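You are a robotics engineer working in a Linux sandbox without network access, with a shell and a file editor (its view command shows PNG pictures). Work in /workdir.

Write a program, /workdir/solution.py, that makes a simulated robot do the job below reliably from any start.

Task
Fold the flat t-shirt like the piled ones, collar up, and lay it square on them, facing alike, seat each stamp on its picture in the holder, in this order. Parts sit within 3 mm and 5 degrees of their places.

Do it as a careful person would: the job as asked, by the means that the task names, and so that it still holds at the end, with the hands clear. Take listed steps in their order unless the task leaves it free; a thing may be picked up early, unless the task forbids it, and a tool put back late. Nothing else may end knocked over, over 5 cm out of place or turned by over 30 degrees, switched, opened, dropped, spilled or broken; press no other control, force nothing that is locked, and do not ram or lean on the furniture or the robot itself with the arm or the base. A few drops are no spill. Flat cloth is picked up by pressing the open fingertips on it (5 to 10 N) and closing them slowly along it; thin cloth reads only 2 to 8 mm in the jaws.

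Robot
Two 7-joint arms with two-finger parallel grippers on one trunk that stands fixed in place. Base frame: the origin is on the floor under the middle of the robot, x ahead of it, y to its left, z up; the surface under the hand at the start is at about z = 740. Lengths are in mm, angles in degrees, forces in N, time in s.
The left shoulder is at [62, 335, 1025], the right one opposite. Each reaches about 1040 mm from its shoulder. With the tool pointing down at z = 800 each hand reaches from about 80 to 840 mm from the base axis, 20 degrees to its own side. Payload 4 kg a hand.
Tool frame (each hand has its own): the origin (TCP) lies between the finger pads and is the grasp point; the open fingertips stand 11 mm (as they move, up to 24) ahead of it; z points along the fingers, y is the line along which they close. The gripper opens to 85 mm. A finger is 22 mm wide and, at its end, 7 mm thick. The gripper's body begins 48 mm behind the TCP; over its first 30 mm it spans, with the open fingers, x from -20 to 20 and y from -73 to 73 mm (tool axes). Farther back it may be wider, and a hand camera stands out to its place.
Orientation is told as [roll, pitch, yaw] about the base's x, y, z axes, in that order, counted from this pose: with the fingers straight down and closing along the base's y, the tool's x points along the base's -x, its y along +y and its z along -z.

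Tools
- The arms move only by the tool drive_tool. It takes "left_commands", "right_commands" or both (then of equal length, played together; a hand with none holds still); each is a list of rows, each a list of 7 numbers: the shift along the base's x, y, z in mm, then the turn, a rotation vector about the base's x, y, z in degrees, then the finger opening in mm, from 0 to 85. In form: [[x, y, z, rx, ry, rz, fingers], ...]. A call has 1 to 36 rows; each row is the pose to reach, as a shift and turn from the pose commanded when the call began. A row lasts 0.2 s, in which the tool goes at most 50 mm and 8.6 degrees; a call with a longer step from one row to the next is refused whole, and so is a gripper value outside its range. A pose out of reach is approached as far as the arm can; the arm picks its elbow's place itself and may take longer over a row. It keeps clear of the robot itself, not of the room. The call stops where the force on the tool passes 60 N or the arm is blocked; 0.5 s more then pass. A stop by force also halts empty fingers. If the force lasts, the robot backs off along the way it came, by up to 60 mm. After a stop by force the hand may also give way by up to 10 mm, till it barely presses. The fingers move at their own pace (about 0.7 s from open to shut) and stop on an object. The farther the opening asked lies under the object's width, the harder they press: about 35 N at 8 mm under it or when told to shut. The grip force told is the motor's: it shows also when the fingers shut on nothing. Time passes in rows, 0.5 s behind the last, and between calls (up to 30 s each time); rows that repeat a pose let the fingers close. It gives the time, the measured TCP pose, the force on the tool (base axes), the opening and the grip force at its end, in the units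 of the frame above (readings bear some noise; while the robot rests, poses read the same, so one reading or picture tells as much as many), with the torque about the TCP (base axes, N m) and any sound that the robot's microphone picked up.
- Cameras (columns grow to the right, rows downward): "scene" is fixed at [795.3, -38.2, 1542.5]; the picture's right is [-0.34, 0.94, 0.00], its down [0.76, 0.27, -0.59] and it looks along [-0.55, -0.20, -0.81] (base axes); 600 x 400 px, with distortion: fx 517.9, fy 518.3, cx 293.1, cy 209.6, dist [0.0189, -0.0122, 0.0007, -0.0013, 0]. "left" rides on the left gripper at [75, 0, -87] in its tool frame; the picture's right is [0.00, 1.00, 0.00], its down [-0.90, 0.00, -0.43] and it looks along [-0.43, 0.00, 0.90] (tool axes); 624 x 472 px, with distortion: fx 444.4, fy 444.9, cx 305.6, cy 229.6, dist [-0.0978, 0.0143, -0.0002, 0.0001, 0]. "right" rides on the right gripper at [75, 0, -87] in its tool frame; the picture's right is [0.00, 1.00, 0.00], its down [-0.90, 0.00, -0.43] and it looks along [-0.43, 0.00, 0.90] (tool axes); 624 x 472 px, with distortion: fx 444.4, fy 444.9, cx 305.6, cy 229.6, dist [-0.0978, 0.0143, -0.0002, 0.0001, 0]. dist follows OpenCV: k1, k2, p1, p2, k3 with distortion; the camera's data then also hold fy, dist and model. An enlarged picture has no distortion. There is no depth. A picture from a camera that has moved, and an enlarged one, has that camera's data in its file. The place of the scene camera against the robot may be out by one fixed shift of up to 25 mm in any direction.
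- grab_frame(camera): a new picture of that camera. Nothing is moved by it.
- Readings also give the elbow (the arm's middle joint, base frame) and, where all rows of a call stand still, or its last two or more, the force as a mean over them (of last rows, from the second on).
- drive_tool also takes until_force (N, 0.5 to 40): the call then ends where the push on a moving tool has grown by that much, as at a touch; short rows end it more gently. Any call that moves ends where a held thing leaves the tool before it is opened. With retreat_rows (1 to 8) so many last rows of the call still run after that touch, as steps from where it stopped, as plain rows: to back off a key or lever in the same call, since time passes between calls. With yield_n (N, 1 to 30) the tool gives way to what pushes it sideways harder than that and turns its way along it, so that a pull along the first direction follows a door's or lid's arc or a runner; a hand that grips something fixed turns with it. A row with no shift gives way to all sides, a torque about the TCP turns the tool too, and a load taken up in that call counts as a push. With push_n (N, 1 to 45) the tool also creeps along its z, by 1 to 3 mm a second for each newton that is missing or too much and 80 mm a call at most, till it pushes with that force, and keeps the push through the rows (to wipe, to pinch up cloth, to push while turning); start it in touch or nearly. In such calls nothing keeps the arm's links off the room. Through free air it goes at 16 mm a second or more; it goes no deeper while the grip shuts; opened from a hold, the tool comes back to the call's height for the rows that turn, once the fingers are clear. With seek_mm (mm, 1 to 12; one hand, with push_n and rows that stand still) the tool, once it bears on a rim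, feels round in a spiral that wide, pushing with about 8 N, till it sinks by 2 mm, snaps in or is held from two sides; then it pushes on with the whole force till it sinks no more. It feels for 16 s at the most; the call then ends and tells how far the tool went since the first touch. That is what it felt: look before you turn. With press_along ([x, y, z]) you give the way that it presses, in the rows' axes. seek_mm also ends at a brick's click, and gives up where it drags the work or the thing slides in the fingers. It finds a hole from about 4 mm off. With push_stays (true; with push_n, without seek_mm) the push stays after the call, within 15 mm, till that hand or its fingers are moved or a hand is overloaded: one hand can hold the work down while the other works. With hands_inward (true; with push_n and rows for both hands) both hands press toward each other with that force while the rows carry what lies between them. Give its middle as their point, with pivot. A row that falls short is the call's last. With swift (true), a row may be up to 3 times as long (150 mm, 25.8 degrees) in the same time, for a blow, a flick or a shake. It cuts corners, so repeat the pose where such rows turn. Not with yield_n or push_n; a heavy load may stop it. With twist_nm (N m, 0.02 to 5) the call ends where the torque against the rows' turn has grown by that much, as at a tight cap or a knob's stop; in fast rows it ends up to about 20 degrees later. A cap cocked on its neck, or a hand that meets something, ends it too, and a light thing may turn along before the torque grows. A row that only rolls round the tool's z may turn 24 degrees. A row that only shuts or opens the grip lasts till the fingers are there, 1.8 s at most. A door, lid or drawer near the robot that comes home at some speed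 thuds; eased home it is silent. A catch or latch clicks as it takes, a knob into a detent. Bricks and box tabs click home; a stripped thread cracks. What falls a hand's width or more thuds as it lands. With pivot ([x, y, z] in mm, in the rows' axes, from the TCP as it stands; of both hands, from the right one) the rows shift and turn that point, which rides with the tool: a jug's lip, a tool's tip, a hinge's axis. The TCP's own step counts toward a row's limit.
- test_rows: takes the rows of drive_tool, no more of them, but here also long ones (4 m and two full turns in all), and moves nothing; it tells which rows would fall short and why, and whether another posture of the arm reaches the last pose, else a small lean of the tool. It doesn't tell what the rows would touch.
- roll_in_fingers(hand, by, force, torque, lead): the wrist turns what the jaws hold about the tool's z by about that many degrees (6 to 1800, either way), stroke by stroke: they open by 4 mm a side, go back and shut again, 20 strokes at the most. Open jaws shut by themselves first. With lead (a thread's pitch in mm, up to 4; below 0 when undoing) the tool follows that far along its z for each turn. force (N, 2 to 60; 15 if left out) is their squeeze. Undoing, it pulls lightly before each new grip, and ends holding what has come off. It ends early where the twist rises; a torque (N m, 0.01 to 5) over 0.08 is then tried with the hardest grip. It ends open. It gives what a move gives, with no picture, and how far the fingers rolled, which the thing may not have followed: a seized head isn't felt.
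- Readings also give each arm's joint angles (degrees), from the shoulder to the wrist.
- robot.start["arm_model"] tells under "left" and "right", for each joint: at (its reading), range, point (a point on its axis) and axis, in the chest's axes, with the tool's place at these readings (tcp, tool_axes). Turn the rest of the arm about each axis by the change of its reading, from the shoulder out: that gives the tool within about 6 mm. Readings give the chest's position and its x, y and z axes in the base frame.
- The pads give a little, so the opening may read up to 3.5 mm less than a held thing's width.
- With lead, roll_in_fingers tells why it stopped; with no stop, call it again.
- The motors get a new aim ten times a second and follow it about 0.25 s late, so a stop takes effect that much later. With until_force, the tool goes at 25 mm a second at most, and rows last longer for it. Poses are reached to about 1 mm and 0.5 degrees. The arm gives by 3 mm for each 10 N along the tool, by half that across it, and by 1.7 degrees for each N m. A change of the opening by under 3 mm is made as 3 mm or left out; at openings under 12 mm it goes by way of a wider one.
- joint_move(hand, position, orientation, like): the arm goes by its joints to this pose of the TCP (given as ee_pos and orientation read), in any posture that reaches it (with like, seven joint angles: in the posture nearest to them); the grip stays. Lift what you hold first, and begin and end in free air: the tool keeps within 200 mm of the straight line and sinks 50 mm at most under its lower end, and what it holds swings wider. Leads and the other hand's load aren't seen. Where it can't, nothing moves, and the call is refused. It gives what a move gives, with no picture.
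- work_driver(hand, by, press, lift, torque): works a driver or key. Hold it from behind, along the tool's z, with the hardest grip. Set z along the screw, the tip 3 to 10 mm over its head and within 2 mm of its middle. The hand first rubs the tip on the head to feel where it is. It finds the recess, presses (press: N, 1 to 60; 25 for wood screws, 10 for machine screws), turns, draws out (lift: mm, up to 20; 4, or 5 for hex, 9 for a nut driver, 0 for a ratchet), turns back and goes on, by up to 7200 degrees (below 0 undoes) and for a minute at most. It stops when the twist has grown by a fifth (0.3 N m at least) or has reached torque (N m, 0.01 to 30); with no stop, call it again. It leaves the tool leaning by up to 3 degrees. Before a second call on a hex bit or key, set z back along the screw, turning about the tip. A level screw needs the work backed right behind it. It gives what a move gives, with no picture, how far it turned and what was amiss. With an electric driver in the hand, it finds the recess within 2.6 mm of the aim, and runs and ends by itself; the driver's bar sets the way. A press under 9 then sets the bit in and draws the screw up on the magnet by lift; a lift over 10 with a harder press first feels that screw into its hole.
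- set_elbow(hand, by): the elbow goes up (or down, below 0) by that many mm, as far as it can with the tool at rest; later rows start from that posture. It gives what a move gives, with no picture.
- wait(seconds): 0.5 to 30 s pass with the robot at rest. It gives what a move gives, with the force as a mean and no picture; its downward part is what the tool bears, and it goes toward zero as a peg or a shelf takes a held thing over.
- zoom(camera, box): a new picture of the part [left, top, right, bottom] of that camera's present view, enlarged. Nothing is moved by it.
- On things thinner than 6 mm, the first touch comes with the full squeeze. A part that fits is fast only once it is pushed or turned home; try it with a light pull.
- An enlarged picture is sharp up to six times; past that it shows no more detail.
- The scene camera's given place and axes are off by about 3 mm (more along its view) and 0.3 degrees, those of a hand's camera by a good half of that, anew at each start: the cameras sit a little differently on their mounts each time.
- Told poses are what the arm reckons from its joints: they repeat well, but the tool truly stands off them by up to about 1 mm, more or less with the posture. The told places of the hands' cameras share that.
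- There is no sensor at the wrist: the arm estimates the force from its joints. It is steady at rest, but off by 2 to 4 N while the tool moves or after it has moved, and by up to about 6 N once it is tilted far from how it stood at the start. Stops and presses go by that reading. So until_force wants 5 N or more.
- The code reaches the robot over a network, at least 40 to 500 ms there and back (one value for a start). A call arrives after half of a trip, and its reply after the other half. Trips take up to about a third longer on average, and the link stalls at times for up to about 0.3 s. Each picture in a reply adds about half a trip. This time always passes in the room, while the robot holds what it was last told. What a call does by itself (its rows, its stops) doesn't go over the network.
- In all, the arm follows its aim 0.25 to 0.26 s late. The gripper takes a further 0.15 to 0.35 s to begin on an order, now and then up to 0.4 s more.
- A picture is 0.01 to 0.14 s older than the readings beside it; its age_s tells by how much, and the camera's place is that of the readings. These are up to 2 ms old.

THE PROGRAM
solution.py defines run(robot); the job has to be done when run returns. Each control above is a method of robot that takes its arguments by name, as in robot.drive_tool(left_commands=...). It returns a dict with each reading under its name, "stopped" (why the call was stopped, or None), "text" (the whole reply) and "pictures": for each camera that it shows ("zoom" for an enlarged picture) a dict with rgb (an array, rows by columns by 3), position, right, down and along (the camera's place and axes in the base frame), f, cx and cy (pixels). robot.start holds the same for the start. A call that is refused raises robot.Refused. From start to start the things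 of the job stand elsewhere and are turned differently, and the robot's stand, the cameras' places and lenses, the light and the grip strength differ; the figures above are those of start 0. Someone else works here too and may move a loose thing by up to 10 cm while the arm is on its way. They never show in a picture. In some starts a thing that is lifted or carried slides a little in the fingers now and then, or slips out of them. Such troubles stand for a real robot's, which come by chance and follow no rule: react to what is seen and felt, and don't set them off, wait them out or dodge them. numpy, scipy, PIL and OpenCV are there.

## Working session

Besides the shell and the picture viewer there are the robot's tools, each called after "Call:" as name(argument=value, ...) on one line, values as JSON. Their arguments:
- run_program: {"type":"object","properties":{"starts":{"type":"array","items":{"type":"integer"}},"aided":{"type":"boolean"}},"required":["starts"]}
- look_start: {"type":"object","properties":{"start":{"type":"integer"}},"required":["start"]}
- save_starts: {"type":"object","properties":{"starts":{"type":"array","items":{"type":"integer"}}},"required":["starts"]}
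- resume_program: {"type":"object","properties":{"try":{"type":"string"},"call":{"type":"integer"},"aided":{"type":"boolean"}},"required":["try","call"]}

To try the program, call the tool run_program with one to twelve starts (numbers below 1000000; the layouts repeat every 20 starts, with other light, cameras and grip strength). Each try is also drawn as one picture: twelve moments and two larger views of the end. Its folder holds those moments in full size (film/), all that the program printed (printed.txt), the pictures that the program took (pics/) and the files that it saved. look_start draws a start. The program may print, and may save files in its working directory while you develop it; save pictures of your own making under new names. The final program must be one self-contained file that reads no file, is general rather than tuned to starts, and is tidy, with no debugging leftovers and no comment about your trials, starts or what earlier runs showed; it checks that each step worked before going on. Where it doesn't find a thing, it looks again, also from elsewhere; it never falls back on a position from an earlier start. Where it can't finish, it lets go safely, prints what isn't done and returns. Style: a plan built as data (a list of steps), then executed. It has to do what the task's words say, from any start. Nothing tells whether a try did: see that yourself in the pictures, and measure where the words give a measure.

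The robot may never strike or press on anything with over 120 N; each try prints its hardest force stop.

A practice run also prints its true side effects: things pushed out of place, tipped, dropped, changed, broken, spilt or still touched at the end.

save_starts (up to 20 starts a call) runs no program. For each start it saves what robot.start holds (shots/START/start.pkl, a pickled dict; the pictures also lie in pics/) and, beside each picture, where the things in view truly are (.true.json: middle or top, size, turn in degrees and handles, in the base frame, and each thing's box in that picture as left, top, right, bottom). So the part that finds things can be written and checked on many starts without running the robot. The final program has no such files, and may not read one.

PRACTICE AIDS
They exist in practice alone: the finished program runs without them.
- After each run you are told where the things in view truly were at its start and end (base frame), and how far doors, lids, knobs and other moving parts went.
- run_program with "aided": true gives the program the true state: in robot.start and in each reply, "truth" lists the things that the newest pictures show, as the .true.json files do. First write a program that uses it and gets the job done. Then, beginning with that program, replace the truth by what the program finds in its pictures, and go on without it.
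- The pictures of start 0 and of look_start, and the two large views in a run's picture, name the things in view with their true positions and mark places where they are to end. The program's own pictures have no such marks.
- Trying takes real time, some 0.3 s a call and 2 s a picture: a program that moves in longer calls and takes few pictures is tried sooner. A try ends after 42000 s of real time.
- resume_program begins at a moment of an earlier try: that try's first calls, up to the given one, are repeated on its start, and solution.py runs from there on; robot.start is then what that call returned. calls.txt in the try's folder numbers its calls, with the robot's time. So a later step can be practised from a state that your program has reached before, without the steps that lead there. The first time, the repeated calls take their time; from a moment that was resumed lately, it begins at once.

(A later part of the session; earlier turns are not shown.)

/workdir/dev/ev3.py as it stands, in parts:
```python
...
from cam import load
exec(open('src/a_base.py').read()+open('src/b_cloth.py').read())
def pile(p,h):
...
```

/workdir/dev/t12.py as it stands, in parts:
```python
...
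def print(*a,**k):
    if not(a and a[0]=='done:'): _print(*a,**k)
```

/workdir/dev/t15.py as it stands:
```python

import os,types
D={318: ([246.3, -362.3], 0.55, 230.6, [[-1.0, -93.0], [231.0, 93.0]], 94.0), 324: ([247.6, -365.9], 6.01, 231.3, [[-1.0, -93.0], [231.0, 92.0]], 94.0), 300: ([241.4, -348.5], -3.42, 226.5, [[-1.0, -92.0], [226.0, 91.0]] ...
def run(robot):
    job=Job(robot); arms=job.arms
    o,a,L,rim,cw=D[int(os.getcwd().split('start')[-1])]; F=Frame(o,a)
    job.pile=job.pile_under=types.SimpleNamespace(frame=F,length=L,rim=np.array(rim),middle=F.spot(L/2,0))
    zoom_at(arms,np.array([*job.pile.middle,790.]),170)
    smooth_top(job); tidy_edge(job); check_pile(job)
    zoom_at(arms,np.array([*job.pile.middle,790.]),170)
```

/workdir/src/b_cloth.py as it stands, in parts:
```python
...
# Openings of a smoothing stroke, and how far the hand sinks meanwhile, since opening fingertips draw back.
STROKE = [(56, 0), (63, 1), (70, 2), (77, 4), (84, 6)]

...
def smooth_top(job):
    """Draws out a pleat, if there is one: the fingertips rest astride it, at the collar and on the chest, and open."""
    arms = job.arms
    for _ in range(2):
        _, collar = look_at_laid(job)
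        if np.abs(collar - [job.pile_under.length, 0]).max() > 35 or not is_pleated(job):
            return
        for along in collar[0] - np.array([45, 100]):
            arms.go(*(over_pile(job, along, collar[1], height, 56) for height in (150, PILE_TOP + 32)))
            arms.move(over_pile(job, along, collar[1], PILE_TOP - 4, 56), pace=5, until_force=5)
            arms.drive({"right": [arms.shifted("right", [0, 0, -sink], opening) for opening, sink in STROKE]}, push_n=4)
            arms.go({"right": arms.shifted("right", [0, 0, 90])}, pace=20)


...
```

View /workdir/dev/c.jpg

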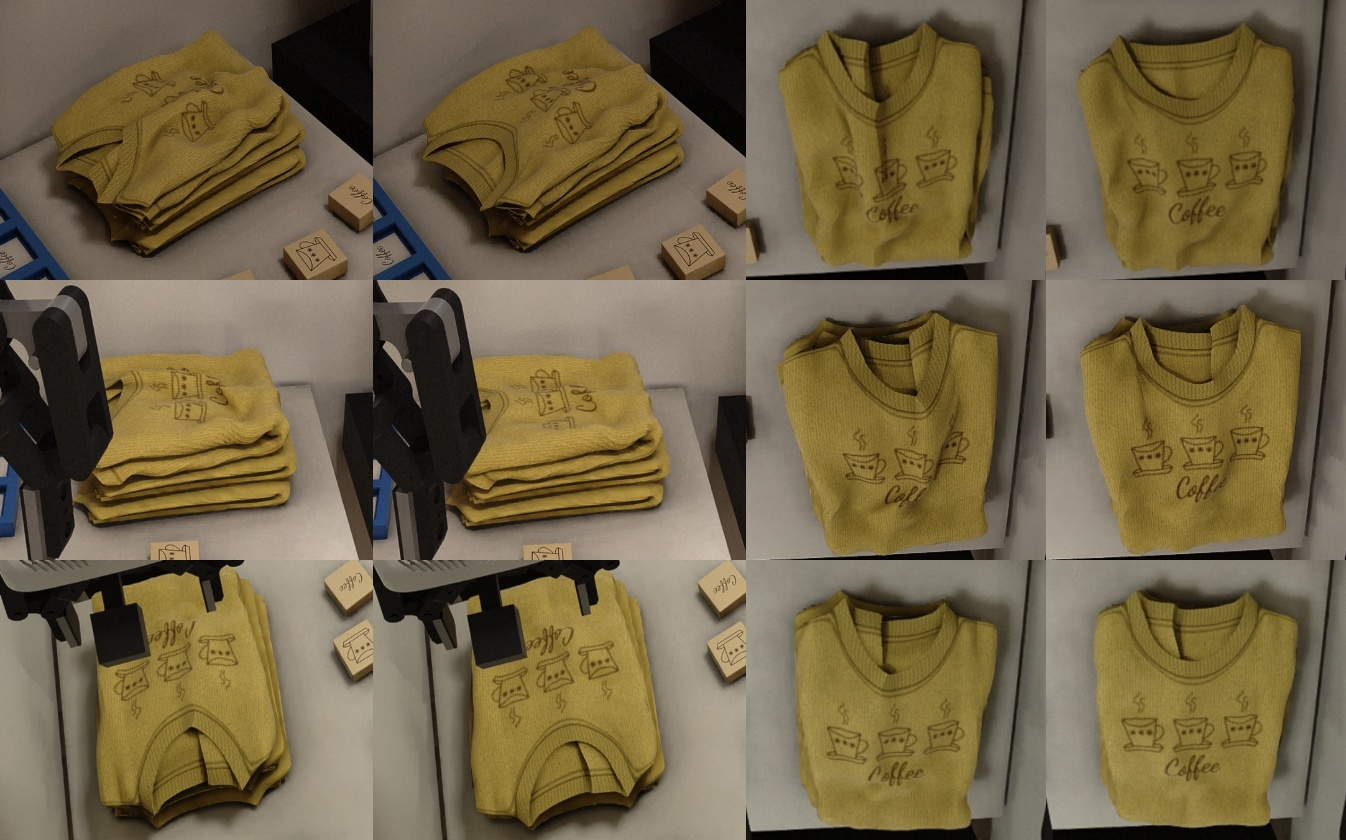

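```bash
cd /workdir; python3 - <<'EOF'
s=open('src/b_cloth.py').read()
s=s.replace("np.array([45, 100])","np.array([26, 95])")
s=s.replace("STROKE = [(56, 0), (63, 1), (70, 2), (77, 4), (84, 6)]","STROKE = [(50, 0), (58, 1), (66, 2), (74, 4), (82, 6)]")
s=s.replace("height, 56) for","height, 50) for").replace("PILE_TOP - 4, 56)","PILE_TOP - 4, 50)")
open('src/b_cloth.py','w').write(s)
EOF
./build.sh dbg.py t15.py
```

```text
(no output)
```

Call:
resume_program(try="052_start318", call=56, aided=true)

```text
start 318: the program ran to its end; ended at 162 s after 22 calls; force stops 0; side effects: none; picture: runs/062_start318/film.png
truly, at the start (base frame, mm): stamped yellow t-shirt middle [493.0, 132.0, 742.0], its own corners (two of the hem, then the upper outer ends) [[257.0, 292.0, 742.0], [266.0, -41.0, 742.0], [615.0, -117.0, 743.0], [601.0, 388.0, 743.0]], the middle of its top edge [696.0, 138.0, 742.0], 100% lying open; wooden coffee stamp middle [252.0, -191.0, 749.0], turned -86.0 degrees; wooden cup stamp middle [333.0, -161.0, 749.0], turned -97.0 degrees; wooden steam stamp middle [419.0, -169.0, 749.0], turned -104.0 degrees; folded yellow t-shirt middle [353.0, -362.0, 771.0], turned -89.0 degrees; blue stamp holder middle [560.0, -350.0, 747.0], turned -90.0 degrees; folded yellow t-shirt middle [363.0, -358.0, 750.0], turned -92.0 degrees; brown ink cube middle [670.0, -400.0, 749.0], turned -90.0 degrees
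truly, at the end (base frame, mm): stamped yellow t-shirt middle [354.0, -356.0, 796.0], its own corners (two of the hem, then the upper outer ends) [[462.0, -293.0, 790.0], [445.0, -399.0, 783.0], [395.0, -303.0, 797.0], [391.0, -376.0, 787.0]], the middle of its top edge [467.0, -345.0, 782.0], 25% lying open; wooden coffee stamp middle [252.0, -191.0, 749.0], turned -86.0 degrees; wooden cup stamp middle [333.0, -161.0, 749.0], turned -97.0 degrees; wooden steam stamp middle [419.0, -169.0, 749.0], turned -104.0 degrees; folded yellow t-shirt middle [353.0, -361.0, 771.0], turned -89.0 degrees; folded yellow t-shirt middle [363.0, -358.0, 750.0], turned -92.0 degrees; blue stamp holder middle [560.0, -350.0, 747.0], turned -90.0 degrees; brown ink cube middle [670.0, -400.0, 749.0], turned -90.0 degrees
laid shirt: edges within 12 mm and size within 8 mm of the pile's, collar 8 mm off its middle
```

Call:
resume_program(try="052_start324", call=56, aided=true)

```text
start 324: the program ran to its end; ended at 191 s after 30 calls; force stops 0; side effects: none; picture: runs/063_start324/film.png
truly, at the start (base frame, mm): stamped yellow t-shirt middle [490.0, 140.0, 742.0], its own corners (two of the hem, then the upper outer ends) [[258.0, 306.0, 742.0], [259.0, -27.0, 742.0], [606.0, -112.0, 743.0], [604.0, 393.0, 743.0]], the middle of its top edge [693.0, 141.0, 742.0], 100% lying open; wooden coffee stamp middle [259.0, -128.0, 749.0], turned -92.0 degrees; wooden cup stamp middle [374.0, -185.0, 749.0], turned -91.0 degrees; wooden steam stamp middle [454.0, -160.0, 749.0], turned -83.0 degrees; blue stamp holder middle [560.0, -350.0, 747.0], turned -90.0 degrees; folded yellow t-shirt middle [359.0, -355.0, 771.0], turned -84.0 degrees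; folded yellow t-shirt middle [371.0, -347.0, 750.0], turned -87.0 degrees; brown ink cube middle [670.0, -400.0, 749.0], turned -90.0 degrees
truly, at the end (base frame, mm): stamped yellow t-shirt middle [357.0, -355.0, 796.0], its own corners (two of the hem, then the upper outer ends) [[452.0, -276.0, 784.0], [457.0, -387.0, 784.0], [403.0, -300.0, 805.0], [409.0, -373.0, 786.0]], the middle of its top edge [464.0, -355.0, 783.0], 25% lying open; wooden coffee stamp middle [259.0, -128.0, 749.0], turned -92.0 degrees; wooden cup stamp middle [374.0, -185.0, 749.0], turned -91.0 degrees; wooden steam stamp middle [454.0, -160.0, 749.0], turned -83.0 degrees; folded yellow t-shirt middle [359.0, -355.0, 771.0], turned -84.0 degrees; folded yellow t-shirt middle [371.0, -347.0, 750.0], turned -87.0 degrees; blue stamp holder middle [560.0, -350.0, 747.0], turned -90.0 degrees; brown ink cube middle [670.0, -400.0, 749.0], turned -90.0 degrees
laid shirt: edges within 13 mm and size within 19 mm of the pile's, collar 8 mm off its middle
not done: the shirt does not lie smooth at its collar
```

Call:
resume_program(try="045_start300", call=54, aided=true)

```text
start 300: the program ran to its end; ended at 184 s after 22 calls; force stops 0; side effects: none; picture: runs/064_start300/film.png
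truly, at the start (base frame, mm): stamped yellow t-shirt middle [465.0, 134.0, 742.0], its own corners (two of the hem, then the upper outer ends) [[227.0, 291.0, 742.0], [240.0, -41.0, 742.0], [590.0, -113.0, 743.0], [570.0, 391.0, 743.0]], the middle of its top edge [668.0, 142.0, 742.0], 100% lying open; wooden coffee stamp middle [284.0, -156.0, 749.0], turned -69.0 degrees; wooden cup stamp middle [356.0, -164.0, 749.0], turned -75.0 degrees; wooden steam stamp middle [457.0, -136.0, 749.0], turned -107.0 degrees; folded yellow t-shirt middle [352.0, -352.0, 771.0], turned -93.0 degrees; folded yellow t-shirt middle [362.0, -353.0, 750.0], turned -96.0 degrees; blue stamp holder middle [560.0, -350.0, 747.0], turned -90.0 degrees; brown ink cube middle [670.0, -400.0, 749.0], turned -90.0 degrees
truly, at the end (base frame, mm): stamped yellow t-shirt middle [346.0, -354.0, 796.0], its own corners (two of the hem, then the upper outer ends) [[454.0, -305.0, 786.0], [435.0, -393.0, 792.0], [394.0, -298.0, 796.0], [391.0, -391.0, 791.0]], the middle of its top edge [453.0, -359.0, 783.0], 25% lying open; wooden coffee stamp middle [284.0, -156.0, 749.0], turned -69.0 degrees; wooden cup stamp middle [356.0, -164.0, 749.0], turned -75.0 degrees; wooden steam stamp middle [457.0, -136.0, 749.0], turned -107.0 degrees; folded yellow t-shirt middle [352.0, -352.0, 771.0], turned -94.0 degrees; folded yellow t-shirt middle [362.0, -353.0, 750.0], turned -96.0 degrees; blue stamp holder middle [560.0, -350.0, 747.0], turned -90.0 degrees
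laid shirt: edges within 10 mm and size within 13 mm of the pile's, collar 6 mm off its middle
```

```bash
cd /workdir && cat > dev/pv4.py <<'EOF'
import cv2,glob,sys,numpy as np
t=[]
for r in sys.argv[1:]:
    d=glob.glob(f'runs/{r}_*')[0]; R=sorted(glob.glob(d+'/pics/*right.png'))
    im=cv2.imread(R[-1])[70:350,172:452]; t.append(np.clip(im*(210/np.percentile(im,97)),0,255).astype(np.uint8))
    print(d,[l.strip()[7:] for l in open(d+'/dbg.txt') if l.startswith('sticks')])
cv2.imwrite('dev/c.jpg',np.hstack(t))
EOF
python3 dev/pv4.py 062 063 064
```

```text
runs/062_start318 ['pleat 0.194', 'pleat 0.016', 'out 9 at 195, collar 13', 'pleat 0.014']
runs/063_start324 ['pleat 0.120', 'pleat 0.055', 'out 6 at 199, collar 3', 'pleat 0.098']
runs/064_start300 ['pleat 0.237', 'pleat 0.019', 'out -2 at 137, collar 1', 'pleat 0.019']
```

View /workdir/dev/c.jpg

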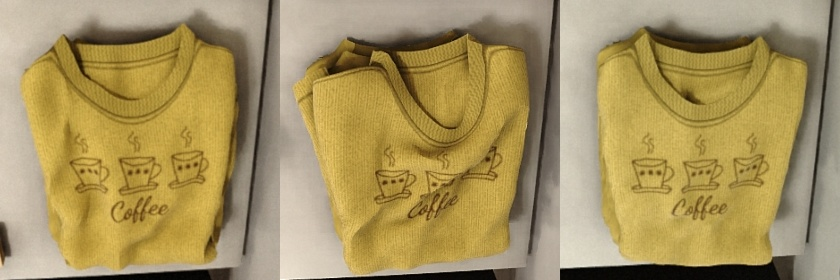

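```bash
cd /workdir && cat build.sh && wc -l src/*.py && cat src/z_plan.py && grep -n "STROKE\|def smooth_top\|def is_pleated\|def over_pile" src/*.py
```

```text
#!/bin/sh
# no args = clean final build (LOG lines stripped); args = dev tails
cd /workdir
if [ $# -eq 0 ]; then cat src/*.py | grep -v '^ *LOG(' > solution.py; else cat src/*.py > solution.py; fi
for f in "$@"; do cat dev/$f >> solution.py; done; python3 -m py_compile solution.py
  290 src/a_base.py
  352 src/b_cloth.py
  589 src/c_stamps.py
   52 src/z_plan.py
 1283 total


# ---------------------------------------------------------------- the plan

class Job:
    """The arms, and what has been seen of the things."""

    def __init__(self, robot):
        self.arms = Arms(robot)
        self.shirt = self.body_width = self.pile = self.pile_under = self.pockets = None
        self.shirt_stayed = False   # whether two looks in a row showed the shirt in the same place


def make_room(job):
    job.arms.go({"left": Pose(PARK["left"] + [-30, 200, 0], tool_axes(250), 85.0)})


def clear_hands(job):
    job.arms.park()


PLAN = [
    ("find the pile and the shirt", survey, ()),
    ("fold the shirt's left side under", tuck_side, (1,)),
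    ("fold the shirt's right side under", tuck_side, (-1,)),
    ("fold the shirt in half onto the pile", fold_onto_pile, ()),
    ("smooth the shirt", smooth_top, ()),
    ("push in what sticks out", tidy_edge, ()),
    ("check the shirt on the pile", check_pile, ()),
    ("take the left hand aside", make_room, ()),
    ("read the pictures in the holder", read_holder, ()),
    ("find the stamps", find_stamps, ()),
    ("seat the stamp of the right pocket", seat_stamp, (0,)),
    ("seat the stamp of the middle pocket", seat_stamp, (1,)),
    ("seat the stamp of the left pocket", seat_stamp, (2,)),
    ("check the stamps in the holder", check_holder, ()),
    ("take the hands clear", clear_hands, ()),
]


def run(robot):
    job = Job(robot)
    for index, (name, step, arguments) in enumerate(PLAN):
        try:
            step(job, *arguments)
        except Exception as trouble:
            print("stopped, since", trouble)
            print("not done:", "; ".join(name for name, _, _ in PLAN[index:]))
            with contextlib.suppress(robot.Refused):
                job.arms.let_go()
            return
        print("done:", name)
src/b_cloth.py:282:STROKE = [(50, 0), (58, 1), (66, 2), (74, 4), (82, 6)]
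src/b_cloth.py:292:def is_pleated(job):
src/b_cloth.py:303:def over_pile(job, along, across, height, opening):
src/b_cloth.py:309:def smooth_top(job):
src/b_cloth.py:319:            arms.drive({"right": [arms.shifted("right", [0, 0, -sink], opening) for opening, sink in STROKE]}, push_n=4)
```

```bash
cd /workdir && cat src/b_cloth.py
```

```text
# ---------------------------------------------------------------- seeing cloth

PILE_TOP = 40.0      # height of the pile over the table
PILE_RIM = 32.0      # height at which its outline shows
LAID_RIM = 54.0      # the same for a shirt laid on it


class Outline:
    """A shirt from above, flat or folded, in a frame at the middle of its near edge that points to the collar."""

    def __init__(self, blob):
        self.middle = blob.middle
        rough = Frame(blob.middle, edge_angle(blob.rim))
        self.trace(blob.rim, Frame(rough.spot(rough.local(blob.rim)[:, 0].min(), 0.0), rough.angle))
        body = np.arange(0.12 * self.length, min(0.8 * self.length, 225))
        centres = (self.edge(1, body) + self.edge(-1, body)) / 2
        slope, offset = np.polyfit(body, centres, 1)
        near = np.median(self.near(offset + np.arange(-60, 60)))
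        self.trace(blob.rim, Frame(self.frame.spot(near, offset + slope * near),
                                   self.frame.angle + math.degrees(math.atan(slope))))
        self.collar = self.find_collar()

    def trace(self, rim, frame):
        self.frame, self.rim = frame, frame.local(rim)
        self.length = self.rim[:, 0].max()

    def extreme(self, axis, sign, places):
        """The rim's outermost coordinate along an axis, at places on the other axis."""
        near = np.abs(self.rim[:, 1 - axis] - np.asarray(places, float)[..., None]) < 1.6
        values = np.where(near, sign * self.rim[:, axis], -np.inf).max(-1)
        return sign * np.where(np.isfinite(values), values, 0.0)

    def edge(self, side, along):
        return self.extreme(1, side, along)

    def near(self, across):
        return self.extreme(0, -1, across)

    def far(self, across):
        return self.extreme(0, 1, across)

    def width(self, first, last):
        along = np.arange(first, last)
        return float(np.median(self.edge(1, along) - self.edge(-1, along)))

    def find_collar(self):
        """How far across the collar's middle lies: it is a notch between two peaks in the far edge."""
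        across = np.arange(-160, 161)
        far = ndimage.gaussian_filter1d(self.far(across), 1.5)
        middles, halves = np.meshgrid(np.arange(70, len(across) - 70), np.arange(30, 62))
        best = (far[middles - halves] + far[middles + halves]).argmax()
        return float(across[middles.flat[best]])


def cloth_mask(seen):
    return ndimage.binary_opening((seen.yellow > 0.16) & (seen.warm > 0.3) & ~seen.hidden, iterations=2)


def cloth_blobs(picture, height):
    seen = colours(picture)
    return blobs(picture, cloth_mask(seen), seen.hidden, height, 6000)


def overlook(hand, spot):
    """A hand's pose for a view of the table round a spot, clear of the trunk, the wall and the other hand."""
    if hand == "left":
        eye = np.clip(spot, [400, 0], [680, 320])
        return camera_on(eye, eye, 570)
    eye = np.clip(np.add(spot, [100, 0]), [520, -320], [720, 0])
    return camera_on(np.clip(np.subtract(spot, [15, 0]), eye - [190, 110], eye + [0, 110]), eye, 430)


def find_cloth(arms, hand, spots, height, fits):
    """Looks at the spots in turn till a cloth fits; a cut one gets another look, its near end between the fingers."""
    for spot in spots:
        for leeway in (0, 25, 50):
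            arms.move({hand: overlook(hand, spot)})
            found = sorted(cloth_blobs(arms.picture(hand), height), key=lambda blob: np.linalg.norm(blob.middle - spot))
            for blob in found:
                if blob.cut <= leeway and fits(blob):
                    return Outline(blob)
            cut = [blob for blob in found if blob.cut and np.linalg.norm(blob.middle - spot) < 250]
            if not cut:
                break
            ahead, aside = cut[0].rim.T
            near_end = aside[ahead <= np.percentile(ahead, 30)]
            spot = np.array([cut[0].middle[0] - 25, (near_end.min() + near_end.max()) / 2])
    return None


def look_at_shirt(job):
    spots = [(520, 100), (620, 120), (440, 220)]
    if job.shirt:
        spots.insert(0, job.shirt.frame.spot(0.45 * job.shirt.length, 0.0))
    job.arms.go({"right": overlook("right", job.pile.middle)})
    shirt = find_cloth(job.arms, "left", spots, 5.0, lambda blob: blob.area > 45000 and np.ptp(blob.rim[:, 0]) > 300)
    if shirt is None:
        raise Trouble("the shirt is not to be seen lying open")
    job.shirt_stayed = job.shirt is not None and np.linalg.norm(shirt.middle - job.shirt.middle) < 4
    job.shirt = shirt
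    LOG("shirt:", job.shirt)


def look_at_pile(job, height=PILE_RIM):
    spots = [(400, -310), (560, -310), (400, -150)]
    if job.pile:
        spots.insert(0, job.pile.middle)
    pile = find_cloth(job.arms, "right", spots, height,
                      lambda blob: blob.area > 25000 and np.ptp(blob.rim, axis=0).max() < 340)
    if pile is None:
        raise Trouble("the pile is not to be seen")
    job.pile = pile
    LOG("pile:", pile)


def lies_as_seen(arms, hand, shirt):
    """Whether, near the fingers, a hand's camera shows no table inside the shirt's outline and no cloth outside."""
    picture = arms.picture(hand)
    seen = colours(picture)
    pixels = np.argwhere((seen.lit & ~seen.hidden)[::12, ::12]) * 12
    spots = back_project(picture, pixels[:, ::-1], 8.0)
    near = np.linalg.norm(spots - arms.tips(hand)[:2], axis=1) < 130
    rim, pixels = shirt.rim[::4].astype(np.float32), tuple(pixels[near].T)
    depth = np.array([cv2.pointPolygonTest(rim, tuple(spot), True) for spot in shirt.frame.local(spots[near])])
    wrong = (cloth_mask(seen)[pixels] & (depth < -12)) | ((seen.warm[pixels] < 0.22) & (depth > 12))
    LOG("as seen", hand, "%.3f" % wrong.mean())
    return wrong.sum() <= 0.04 * wrong.size


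def survey(job):
    """Turns both cameras to the table, well clear of the wall, and finds the pile and the shirt."""
    job.arms.take_posture()
    look_at_pile(job)
    look_at_shirt(job)
    job.body_width = job.shirt.width(30, 200)


# ---------------------------------------------------------------- folding

# The way of each side's fold line, as steps inward and heights. The second side stays low to spare the first fold.
TUCK_UP = {1: [(15, 70), (55, 130), (115, 172), (175, 180)], -1: [(25, 65), (70, 115), (120, 145), (155, 165)]}
TUCK_DOWN = {1: [(150, 150), (60, 62), (30, 35)], -1: [(138, 138), (60, 62), (30, 35)]}
SPREAD = {1: (-1, -3), -1: (5, 10)}             # how far inside the pile's half width a side is pinched: hem, shoulder
PINCH_ACROSS = {"left": 36.0, "right": -36.0}   # the two pinches on the strip's middle line
SIDE_YAW = {"left": 270.0, "right": 90.0}       # there the hands stand back to back, with their cameras outward
PINCH_LEAN = {"left": 29.0, "right": 1.0}       # and lean apart, so that they keep clear of each other
CARRY_LEAN = {"left": 32.0, "right": 3.0}       # a little more for the carry; much more would pleat the hanging cloth
WRIST_AHEAD = 410.0                             # with the wrist farther back, the upright upper arm may tip to the wall


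def pinch(job, spots, axes, opening, least):
    """Presses the open fingertips on the shirt at the spots and closes them along it, on at least so much cloth."""
    arms = job.arms

    def over(height):
        return {hand: tips_at([*spots[hand], TABLE + height], axes[hand], opening) for hand in HANDS}
    arms.go(over(90), over(35))
    if not job.shirt_stayed and not all(lies_as_seen(arms, hand, job.shirt) for hand in HANDS):
        raise Trouble("the shirt has moved")
    arms.go(over(5), pace=10)
    arms.set_fingers(HANDS, [opening, *np.linspace(opening, 0, round(opening / 13) + 1)], push_n=7)
    if min(arms.opening(hand) for hand in HANDS) < least:
        raise Trouble("the pinch holds too little cloth")


def fold_line(job, side, hem_width):
    """The ends of a side's fold line in the shirt's frame; `hem_width` is the width with that side still open."""
    shirt, half = job.shirt, job.pile.width(40, 170) / 2 - 3
    flap = job.body_width / 2 - half + SPREAD[side][0]
    hem = np.median(shirt.edge(-side, np.arange(15, 60))) + side * (hem_width - flap)
    shoulder = shirt.collar + side * (half - SPREAD[side][1])
    top = max(shirt.far(shoulder + side * 15), shirt.far(shoulder - side * 15) - 15)
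    return np.array([[np.clip(shirt.near(hem), -6, 6) + 18, hem], [top - 22, shoulder]])


def is_tucked(shirt, side, ends):
    """Whether a side's edge runs straight and near to its fold line."""
    along = np.arange(*ends[:, 0])
    beyond = side * (shirt.edge(side, along) - np.interp(along, *ends.T))
    LOG("tucked %.0f %.0f" % (beyond.max(), beyond.max() - np.median(beyond)))
    return beyond.max() < min(45, np.median(beyond) + 22)


def swing_under(job, side, ends):
    """Lifts the shirt by a fold line till the side hangs, and lays it down again with the side beneath."""
    arms = job.arms
    spots = dict(zip(("right", "left"), job.shirt.frame.spot(*ends.T)))
    line = Frame(spots["right"], bearing(spots["left"] - spots["right"]))
    axes = {"right": tool_axes(180 + line.angle), "left": tool_axes(180 + line.angle, 22 * line.along)}
    pinch(job, spots, axes, 42, 1.5)
    held = {hand: line.local(arms.tips(hand))[0] for hand in HANDS}
    held["left"] += 2

    def at(inward, height, opening=0.0):
        return {hand: tips_at(line.point(held[hand], -side * inward, height), axes[hand], opening) for hand in HANDS}
    arms.move(*(at(*way) for way in TUCK_UP[side]), pace=28)
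    arms.go(*(at(*way) for way in TUCK_DOWN[side]), pace=25)
    arms.go(at(-2, 10), pace=15)
    arms.set_fingers(HANDS, [20])
    arms.go(at(-6, 40, 20), pace=15)
    arms.go(at(-6, 200, 20))


def tuck_side(job, side):
    """Folds a side of the shirt under, and looks anew each time till it is seen to lie folded."""
    hem_width = job.shirt.width(15, 60)
    for _ in range(4):
        try:
            swing_under(job, side, fold_line(job, side, hem_width))
        except Trouble as trouble:
            print("trying again:", trouble)
            job.arms.let_go()
        look_at_shirt(job)
        if is_tucked(job.shirt, side, fold_line(job, side, hem_width)):
            return
    raise Trouble("the side does not stay folded")


def side_by_side(frame, hand, pitch=0.0, roll=0.0):
    """Axes of a hand on a line across the frame; `roll` goes from 0 at the pinch to 1 for the carry."""
    lean = PINCH_LEAN[hand] + roll * (CARRY_LEAN[hand] - PINCH_LEAN[hand])
    return leaning(pitch * frame.along) @ tool_axes(SIDE_YAW[hand] + frame.angle, -lean * frame.across)


def pinch_middle(job):
    """Pinches the folded strip through all its layers on its middle line, and gives that line's frame."""
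    arms = job.arms
    for least in (5.5, 5.5, 3.0, 3.0):
        look_at_pile(job)
        strip, fold = job.shirt, job.shirt.length / 2 - 5
        near_fold = np.arange(fold - 20, fold + 20)
        centre = np.median(strip.edge(1, near_fold) + strip.edge(-1, near_fold)) / 2
        line = Frame(strip.frame.spot(fold, centre), strip.frame.angle)
        axes = {hand: side_by_side(line, hand) for hand in HANDS}
        arms.go({"left": Pose(line.point(0, 170, 300), axes["left"], 60),
                 "right": Pose(line.point(-60, -200, 300), axes["right"], 60)})
        try:
            pinch(job, {hand: line.spot(0.0, PINCH_ACROSS[hand]) for hand in HANDS}, axes, 80, least)
            return line
        except Trouble as trouble:
            print("trying again:", trouble)
        arms.let_go()
        arms.park()
        look_at_shirt(job)
    raise Trouble("the folded strip cannot be picked up")


def fold_onto_pile(job):
    """Lifts the strip by its middle line, so that it hangs in half, and lays it on the pile, collar end first.

    The hands stay close together while it hangs, or the sleeves' weight would swing the sides open.
    """
    arms = job.arms
    source = pinch_middle(job)
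    job.pile_under = job.pile
    target = Frame(job.pile.frame.spot(job.pile.length / 2 - 103, 3.0), job.pile.frame.angle)
    held = {hand: source.local(arms.tips(hand))[1] for hand in HANDS}

    def at(frame, along, height, pitch, roll=1.0, opening=0.0):
        if frame is target:
            ahead = max(frame.spot(along, held["right"])[0] - WRIST_AHEAD, 0.0)
            pitch = min(pitch, math.degrees(ahead / (WRIST + FINGERTIP)))
        return {hand: tips_at(frame.point(along, held[hand], height), side_by_side(frame, hand, pitch, roll), opening)
                for hand in HANDS}
    arms.go(at(source, 0, 130, 10, roll=0.8), at(source, 0, 270, 20), pace=25)
    arms.go(at(target, 260, 270, 28), pace=35)
    arms.go(at(target, 260, PILE_TOP + 202, 28), at(target, 197, PILE_TOP + 148, 18),
            at(target, 118, PILE_TOP + 82, 2), pace=20)
    arms.go(at(target, 36, PILE_TOP + 22, -16), pace=18)
    if min(arms.opening(hand) for hand in HANDS) < 1.5:
        raise Trouble("the shirt has slipped from the fingers")
    arms.set_fingers(HANDS, [26])
    arms.go(at(target, 29, PILE_TOP + 60, -16, opening=26), pace=15)
    arms.go(at(target, 80, PILE_TOP + 190, -8, opening=26))
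    arms.park()


# ---------------------------------------------------------------- tidying the laid shirt

# Openings of a smoothing stroke, and how far the hand sinks meanwhile, since opening fingertips draw back.
STROKE = [(50, 0), (58, 1), (66, 2), (74, 4), (82, 6)]


def look_at_laid(job):
    """The laid shirt's rim and the middle of its collar, in the frame of the pile under it."""
    look_at_pile(job, LAID_RIM)
    top, under = job.pile, job.pile_under.frame
    return under.local(top.frame.spot(*top.rim.T)), under.local(top.frame.spot(top.length, top.collar))


def is_pleated(job):
    """Whether a shadow line runs lengthwise through the neck of the laid shirt that was just looked at."""
    top, picture = job.pile, job.arms.picture("right")
    neck = np.array([[top.frame.point(top.length - behind, top.collar + across, LAID_RIM - 6)
                      for across in range(-30, 31)] for behind in range(16, 46)])
    shade = np.log(sample(picture, picture["rgb"][..., :2].mean(-1), neck) + 4)
    steps = np.median(ndimage.gaussian_filter(shade, (2, 1.5), order=(0, 1)), axis=0)
    LOG("sticks pleat %.3f" % np.abs(steps).max())
    return np.abs(steps).max() > 0.055


def over_pile(job, along, across, height, opening):
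    """The right hand upright, closing across the pile."""
    frame = job.pile_under.frame
    return {"right": tips_at(frame.point(along, across, height), tool_axes(180 + frame.angle), opening)}


def smooth_top(job):
    """Draws out a pleat, if there is one: the fingertips rest astride it, at the collar and on the chest, and open."""
    arms = job.arms
    for _ in range(2):
        _, collar = look_at_laid(job)
        if np.abs(collar - [job.pile_under.length, 0]).max() > 35 or not is_pleated(job):
            return
        for along in collar[0] - np.array([26, 95]):
            arms.go(*(over_pile(job, along, collar[1], height, 50) for height in (150, PILE_TOP + 32)))
            arms.move(over_pile(job, along, collar[1], PILE_TOP - 4, 50), pace=5, until_force=5)
            arms.drive({"right": [arms.shifted("right", [0, 0, -sink], opening) for opening, sink in STROKE]}, push_n=4)
            arms.go({"right": arms.shifted("right", [0, 0, 90])}, pace=20)


def tidy_edge(job):
    """Pushes the hem's left corner back in, if it has swung out; the fingertips pass just over the pile under it."""
    under = job.pile_under
    for _ in range(2):
        rim, collar = look_at_laid(job)
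        along, across = max(rim[rim[:, 0] > under.length / 2], key=lambda spot: spot[1])
        edge = under.rim[:, 1].max() + np.clip(collar[1], -6, 0)
        LOG("sticks out %.0f at %.0f, collar %.0f" % (across - edge, along, collar[1]))
        if not 10 < across - edge < 60:
            return
        over, beside = (over_pile(job, along - 8, across + 25, height, 0) for height in (150, PILE_TOP + 5))
        job.arms.go(over, beside)
        job.arms.move(over_pile(job, along - 8, edge - 4, PILE_TOP + 5, 0), pace=6, until_force=8)
        job.arms.go(beside, over, pace=20)


def check_pile(job):
    """Compares the laid shirt's outline and collar with the pile under it."""
    rim, _ = look_at_laid(job)
    top, under = job.pile, job.pile_under
    edges = np.abs([rim.min(0) - under.rim.min(0), rim.max(0) - under.rim.max(0)]).max()
    size = np.abs(np.ptp(rim, axis=0) - np.ptp(under.rim, axis=0)).max()
    print("laid shirt: edges within %.0f mm and size within %.0f mm of the pile's, collar %.0f mm off its middle"
          % (edges, size, abs(top.collar)))
    if edges > 60:
        raise Trouble("the shirt does not lie folded on the pile")
    if max(edges, size, abs(top.collar)) > 25:
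        print("not done: the shirt is not quite square on the pile")
    if is_pleated(job):
        print("not done: the shirt does not lie smooth at its collar")
```

View /workdir/dev/c.jpg

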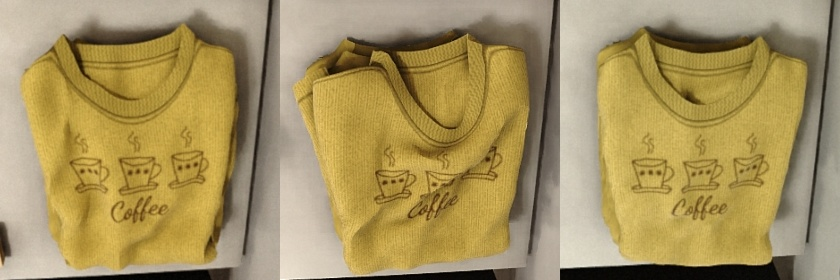

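```bash
cd /workdir && cat dev/t15.py dev/pv4.py; ls runs | tail -15; for r in runs/06[2-4]*; do echo $r; cat $r/printed.txt | head -40; done
```

```text
import os,types
D={318: ([246.3, -362.3], 0.55, 230.6, [[-1.0, -93.0], [231.0, 93.0]], 94.0), 324: ([247.6, -365.9], 6.01, 231.3, [[-1.0, -93.0], [231.0, 92.0]], 94.0), 300: ([241.4, -348.5], -3.42, 226.5, [[-1.0, -92.0], [226.0, 91.0]], 92.0), 314: ([237.2, -339.6], 0.47, 227.4, [[-1.0, -92.0], [227.0, 92.0]], 94.0)}
def run(robot):
    job=Job(robot); arms=job.arms
    o,a,L,rim,cw=D[int(os.getcwd().split('start')[-1])]; F=Frame(o,a)
    job.pile=job.pile_under=types.SimpleNamespace(frame=F,length=L,rim=np.array(rim),middle=F.spot(L/2,0))
    zoom_at(arms,np.array([*job.pile.middle,790.]),170)
    smooth_top(job); tidy_edge(job); check_pile(job)
    zoom_at(arms,np.array([*job.pile.middle,790.]),170)
import cv2,glob,sys,numpy as np
t=[]
for r in sys.argv[1:]:
    d=glob.glob(f'runs/{r}_*')[0]; R=sorted(glob.glob(d+'/pics/*right.png'))
    im=cv2.imread(R[-1])[70:350,172:452]; t.append(np.clip(im*(210/np.percentile(im,97)),0,255).astype(np.uint8))
    print(d,[l.strip()[7:] for l in open(d+'/dbg.txt') if l.startswith('sticks')])
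cv2.imwrite('dev/c.jpg',np.hstack(t))
052_start326
052_start327
052_start328
053_start318
054_start324
055_start318
056_start324
057_start318
058_start324
059_start318
060_start324
061_start300
062_start318
063_start324
064_start300
runs/062_start318
laid shirt: edges within 12 mm and size within 8 mm of the pile's, collar 8 mm off its middle
runs/063_start324
laid shirt: edges within 13 mm and size within 19 mm of the pile's, collar 8 mm off its middle
not done: the shirt does not lie smooth at its collar
runs/064_start300
laid shirt: edges within 10 mm and size within 13 mm of the pile's, collar 6 mm off its middle
```

```bash
cd /workdir && ls runs/063_start324/pics runs/063_start324; cat runs/063_start324/dbg.txt; python3 - <<'E'
import cv2,glob,numpy as np
R=sorted(glob.glob('runs/063_start324/pics/*right.png'))
t=[]
for f in R:
    im=cv2.imread(f)[50:370,152:472]; t.append(np.clip(im*(210/np.percentile(im,97)),0,255).astype(np.uint8))
print(R)
t=t[::2] if len(t)>4 else t
cv2.imwrite('dev/c.jpg',np.hstack(t[:4]))
E
```

```text
runs/063_start324:
calls.txt
dbg.txt
film
film.png
pics
printed.txt
solution.py

runs/063_start324/pics:
079_right.json
079_right.png
080_scene.json
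080_scene.png
081_zoom.json
081_zoom.png
083_right.json
083_right.png
084_right.json
084_right.png
096_right.json
096_right.png
097_right.json
097_right.png
109_right.json
109_right.png
111_right.json
111_right.png
112_right.json
112_right.png
113_zoom.json
113_zoom.png
  #find_clo t147 w3 r 452 -328 1056 F 1 1 -0 op 85.2 E 124 -278 1438 j7 5 
pile: 233 x 193 mm at 363, -356, turned 4.6 degrees
sticks pleat 0.120
  #smooth_t t151 w7 r 452 -341 812 F 0 1 1 op 50.4 E 268 -237 1378 j7 36 
  #smooth_t t153 w33 r 453 -341 782 F -2 0 3 op 50.4 E 290 -239 1365 j7 39 stopped in row 8 (right hand): the force on the tool changed by as much as was asked; the commanded pose now lies on the row's line, as far along as the tool go
  #smooth_t t155 w58 r 452 -340 773 F -2 0 0 op 82.4 E 297 -241 1361 j7 40 
  #smooth_t t158 w82 r 452 -340 863 F -0 0 1 op 82.4 E 232 -246 1400 j7 31 
  #smooth_t t160 w101 r 385 -347 813 F -0 0 0 op 50.4 E 228 -256 1403 j7 38 
  #smooth_t t162 w144 r 385 -348 790 F 1 0 6 op 50.8 E 250 -258 1393 j7 42 stopped in row 7 (right hand): the force on the tool changed by as much as was asked; the commanded pose now lies on the row's line, as far along as the tool go
  #smooth_t t164 w174 r 384 -348 787 F -1 -0 1 op 82.4 E 253 -260 1392 j7 42 
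  #smooth_t t166 w192 r 384 -348 877 F -0 1 -0 op 82.4 E 169 -270 1427 j7 28 
  #find_clo t168 w193 r 451 -330 1055 F 1 1 1 op 85.2 E 125 -280 1438 j7 5 
pile: 232 x 201 mm at 364, -354, turned 5.1 degrees
sticks pleat 0.055
  #smooth_t t171 w197 r 453 -349 812 F -0 0 1 op 50.4 E 270 -248 1380 j7 36 
  #smooth_t t174 w216 r 456 -348 780 F 1 2 3 op 50.4 E 294 -250 1365 j7 39 stopped in row 8 (right hand): the force on the tool changed by as much as was asked; the commanded pose now lies on the row's line, as far along as the tool go
  #smooth_t t176 w239 r 456 -349 774 F -1 0 0 op 82.8 E 299 -250 1362 j7 40 
  #smooth_t t178 w263 r 455 -349 864 F -0 1 1 op 82.8 E 233 -254 1401 j7 30 
  #smooth_t t180 w267 r 385 -356 812 F -0 1 2 op 49.7 E 232 -263 1403 j7 38 
  #smooth_t t182 w296 r 387 -356 789 F 0 2 4 op 50.1 E 255 -269 1393 j7 42 stopped in row 8 (right hand): the force on the tool changed by as much as was asked; the commanded pose now lies on the row's line, as far along as the tool go
  #smooth_t t184 w324 r 387 -357 783 F 0 0 2 op 82.8 E 260 -270 1390 j7 43 
  #smooth_t t186 w350 r 386 -356 873 F -0 0 -1 op 82.8 E 175 -276 1426 j7 29 
  #find_clo t188 w370 r 452 -330 1055 F -0 1 1 op 85.2 E 123 -283 1438 j7 4 
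pile: 230 x 206 mm at 365, -359, turned 3.8 degrees
sticks out 6 at 199, collar 3
  #find_clo t189 w372 r 452 -330 1056 F -0 1 1 op 85.2 E 123 -283 1438 j7 4 
pile: 230 x 206 mm at 365, -359, turned 3.8 degrees
sticks pleat 0.098
['runs/063_start324/pics/079_right.png', 'runs/063_start324/pics/083_right.png', 'runs/063_start324/pics/084_right.png', 'runs/063_start324/pics/096_right.png', 'runs/063_start324/pics/097_right.png', 'runs/063_start324/pics/109_right.png', 'runs/063_start324/pics/111_right.png', 'runs/063_start324/pics/112_right.png']
```

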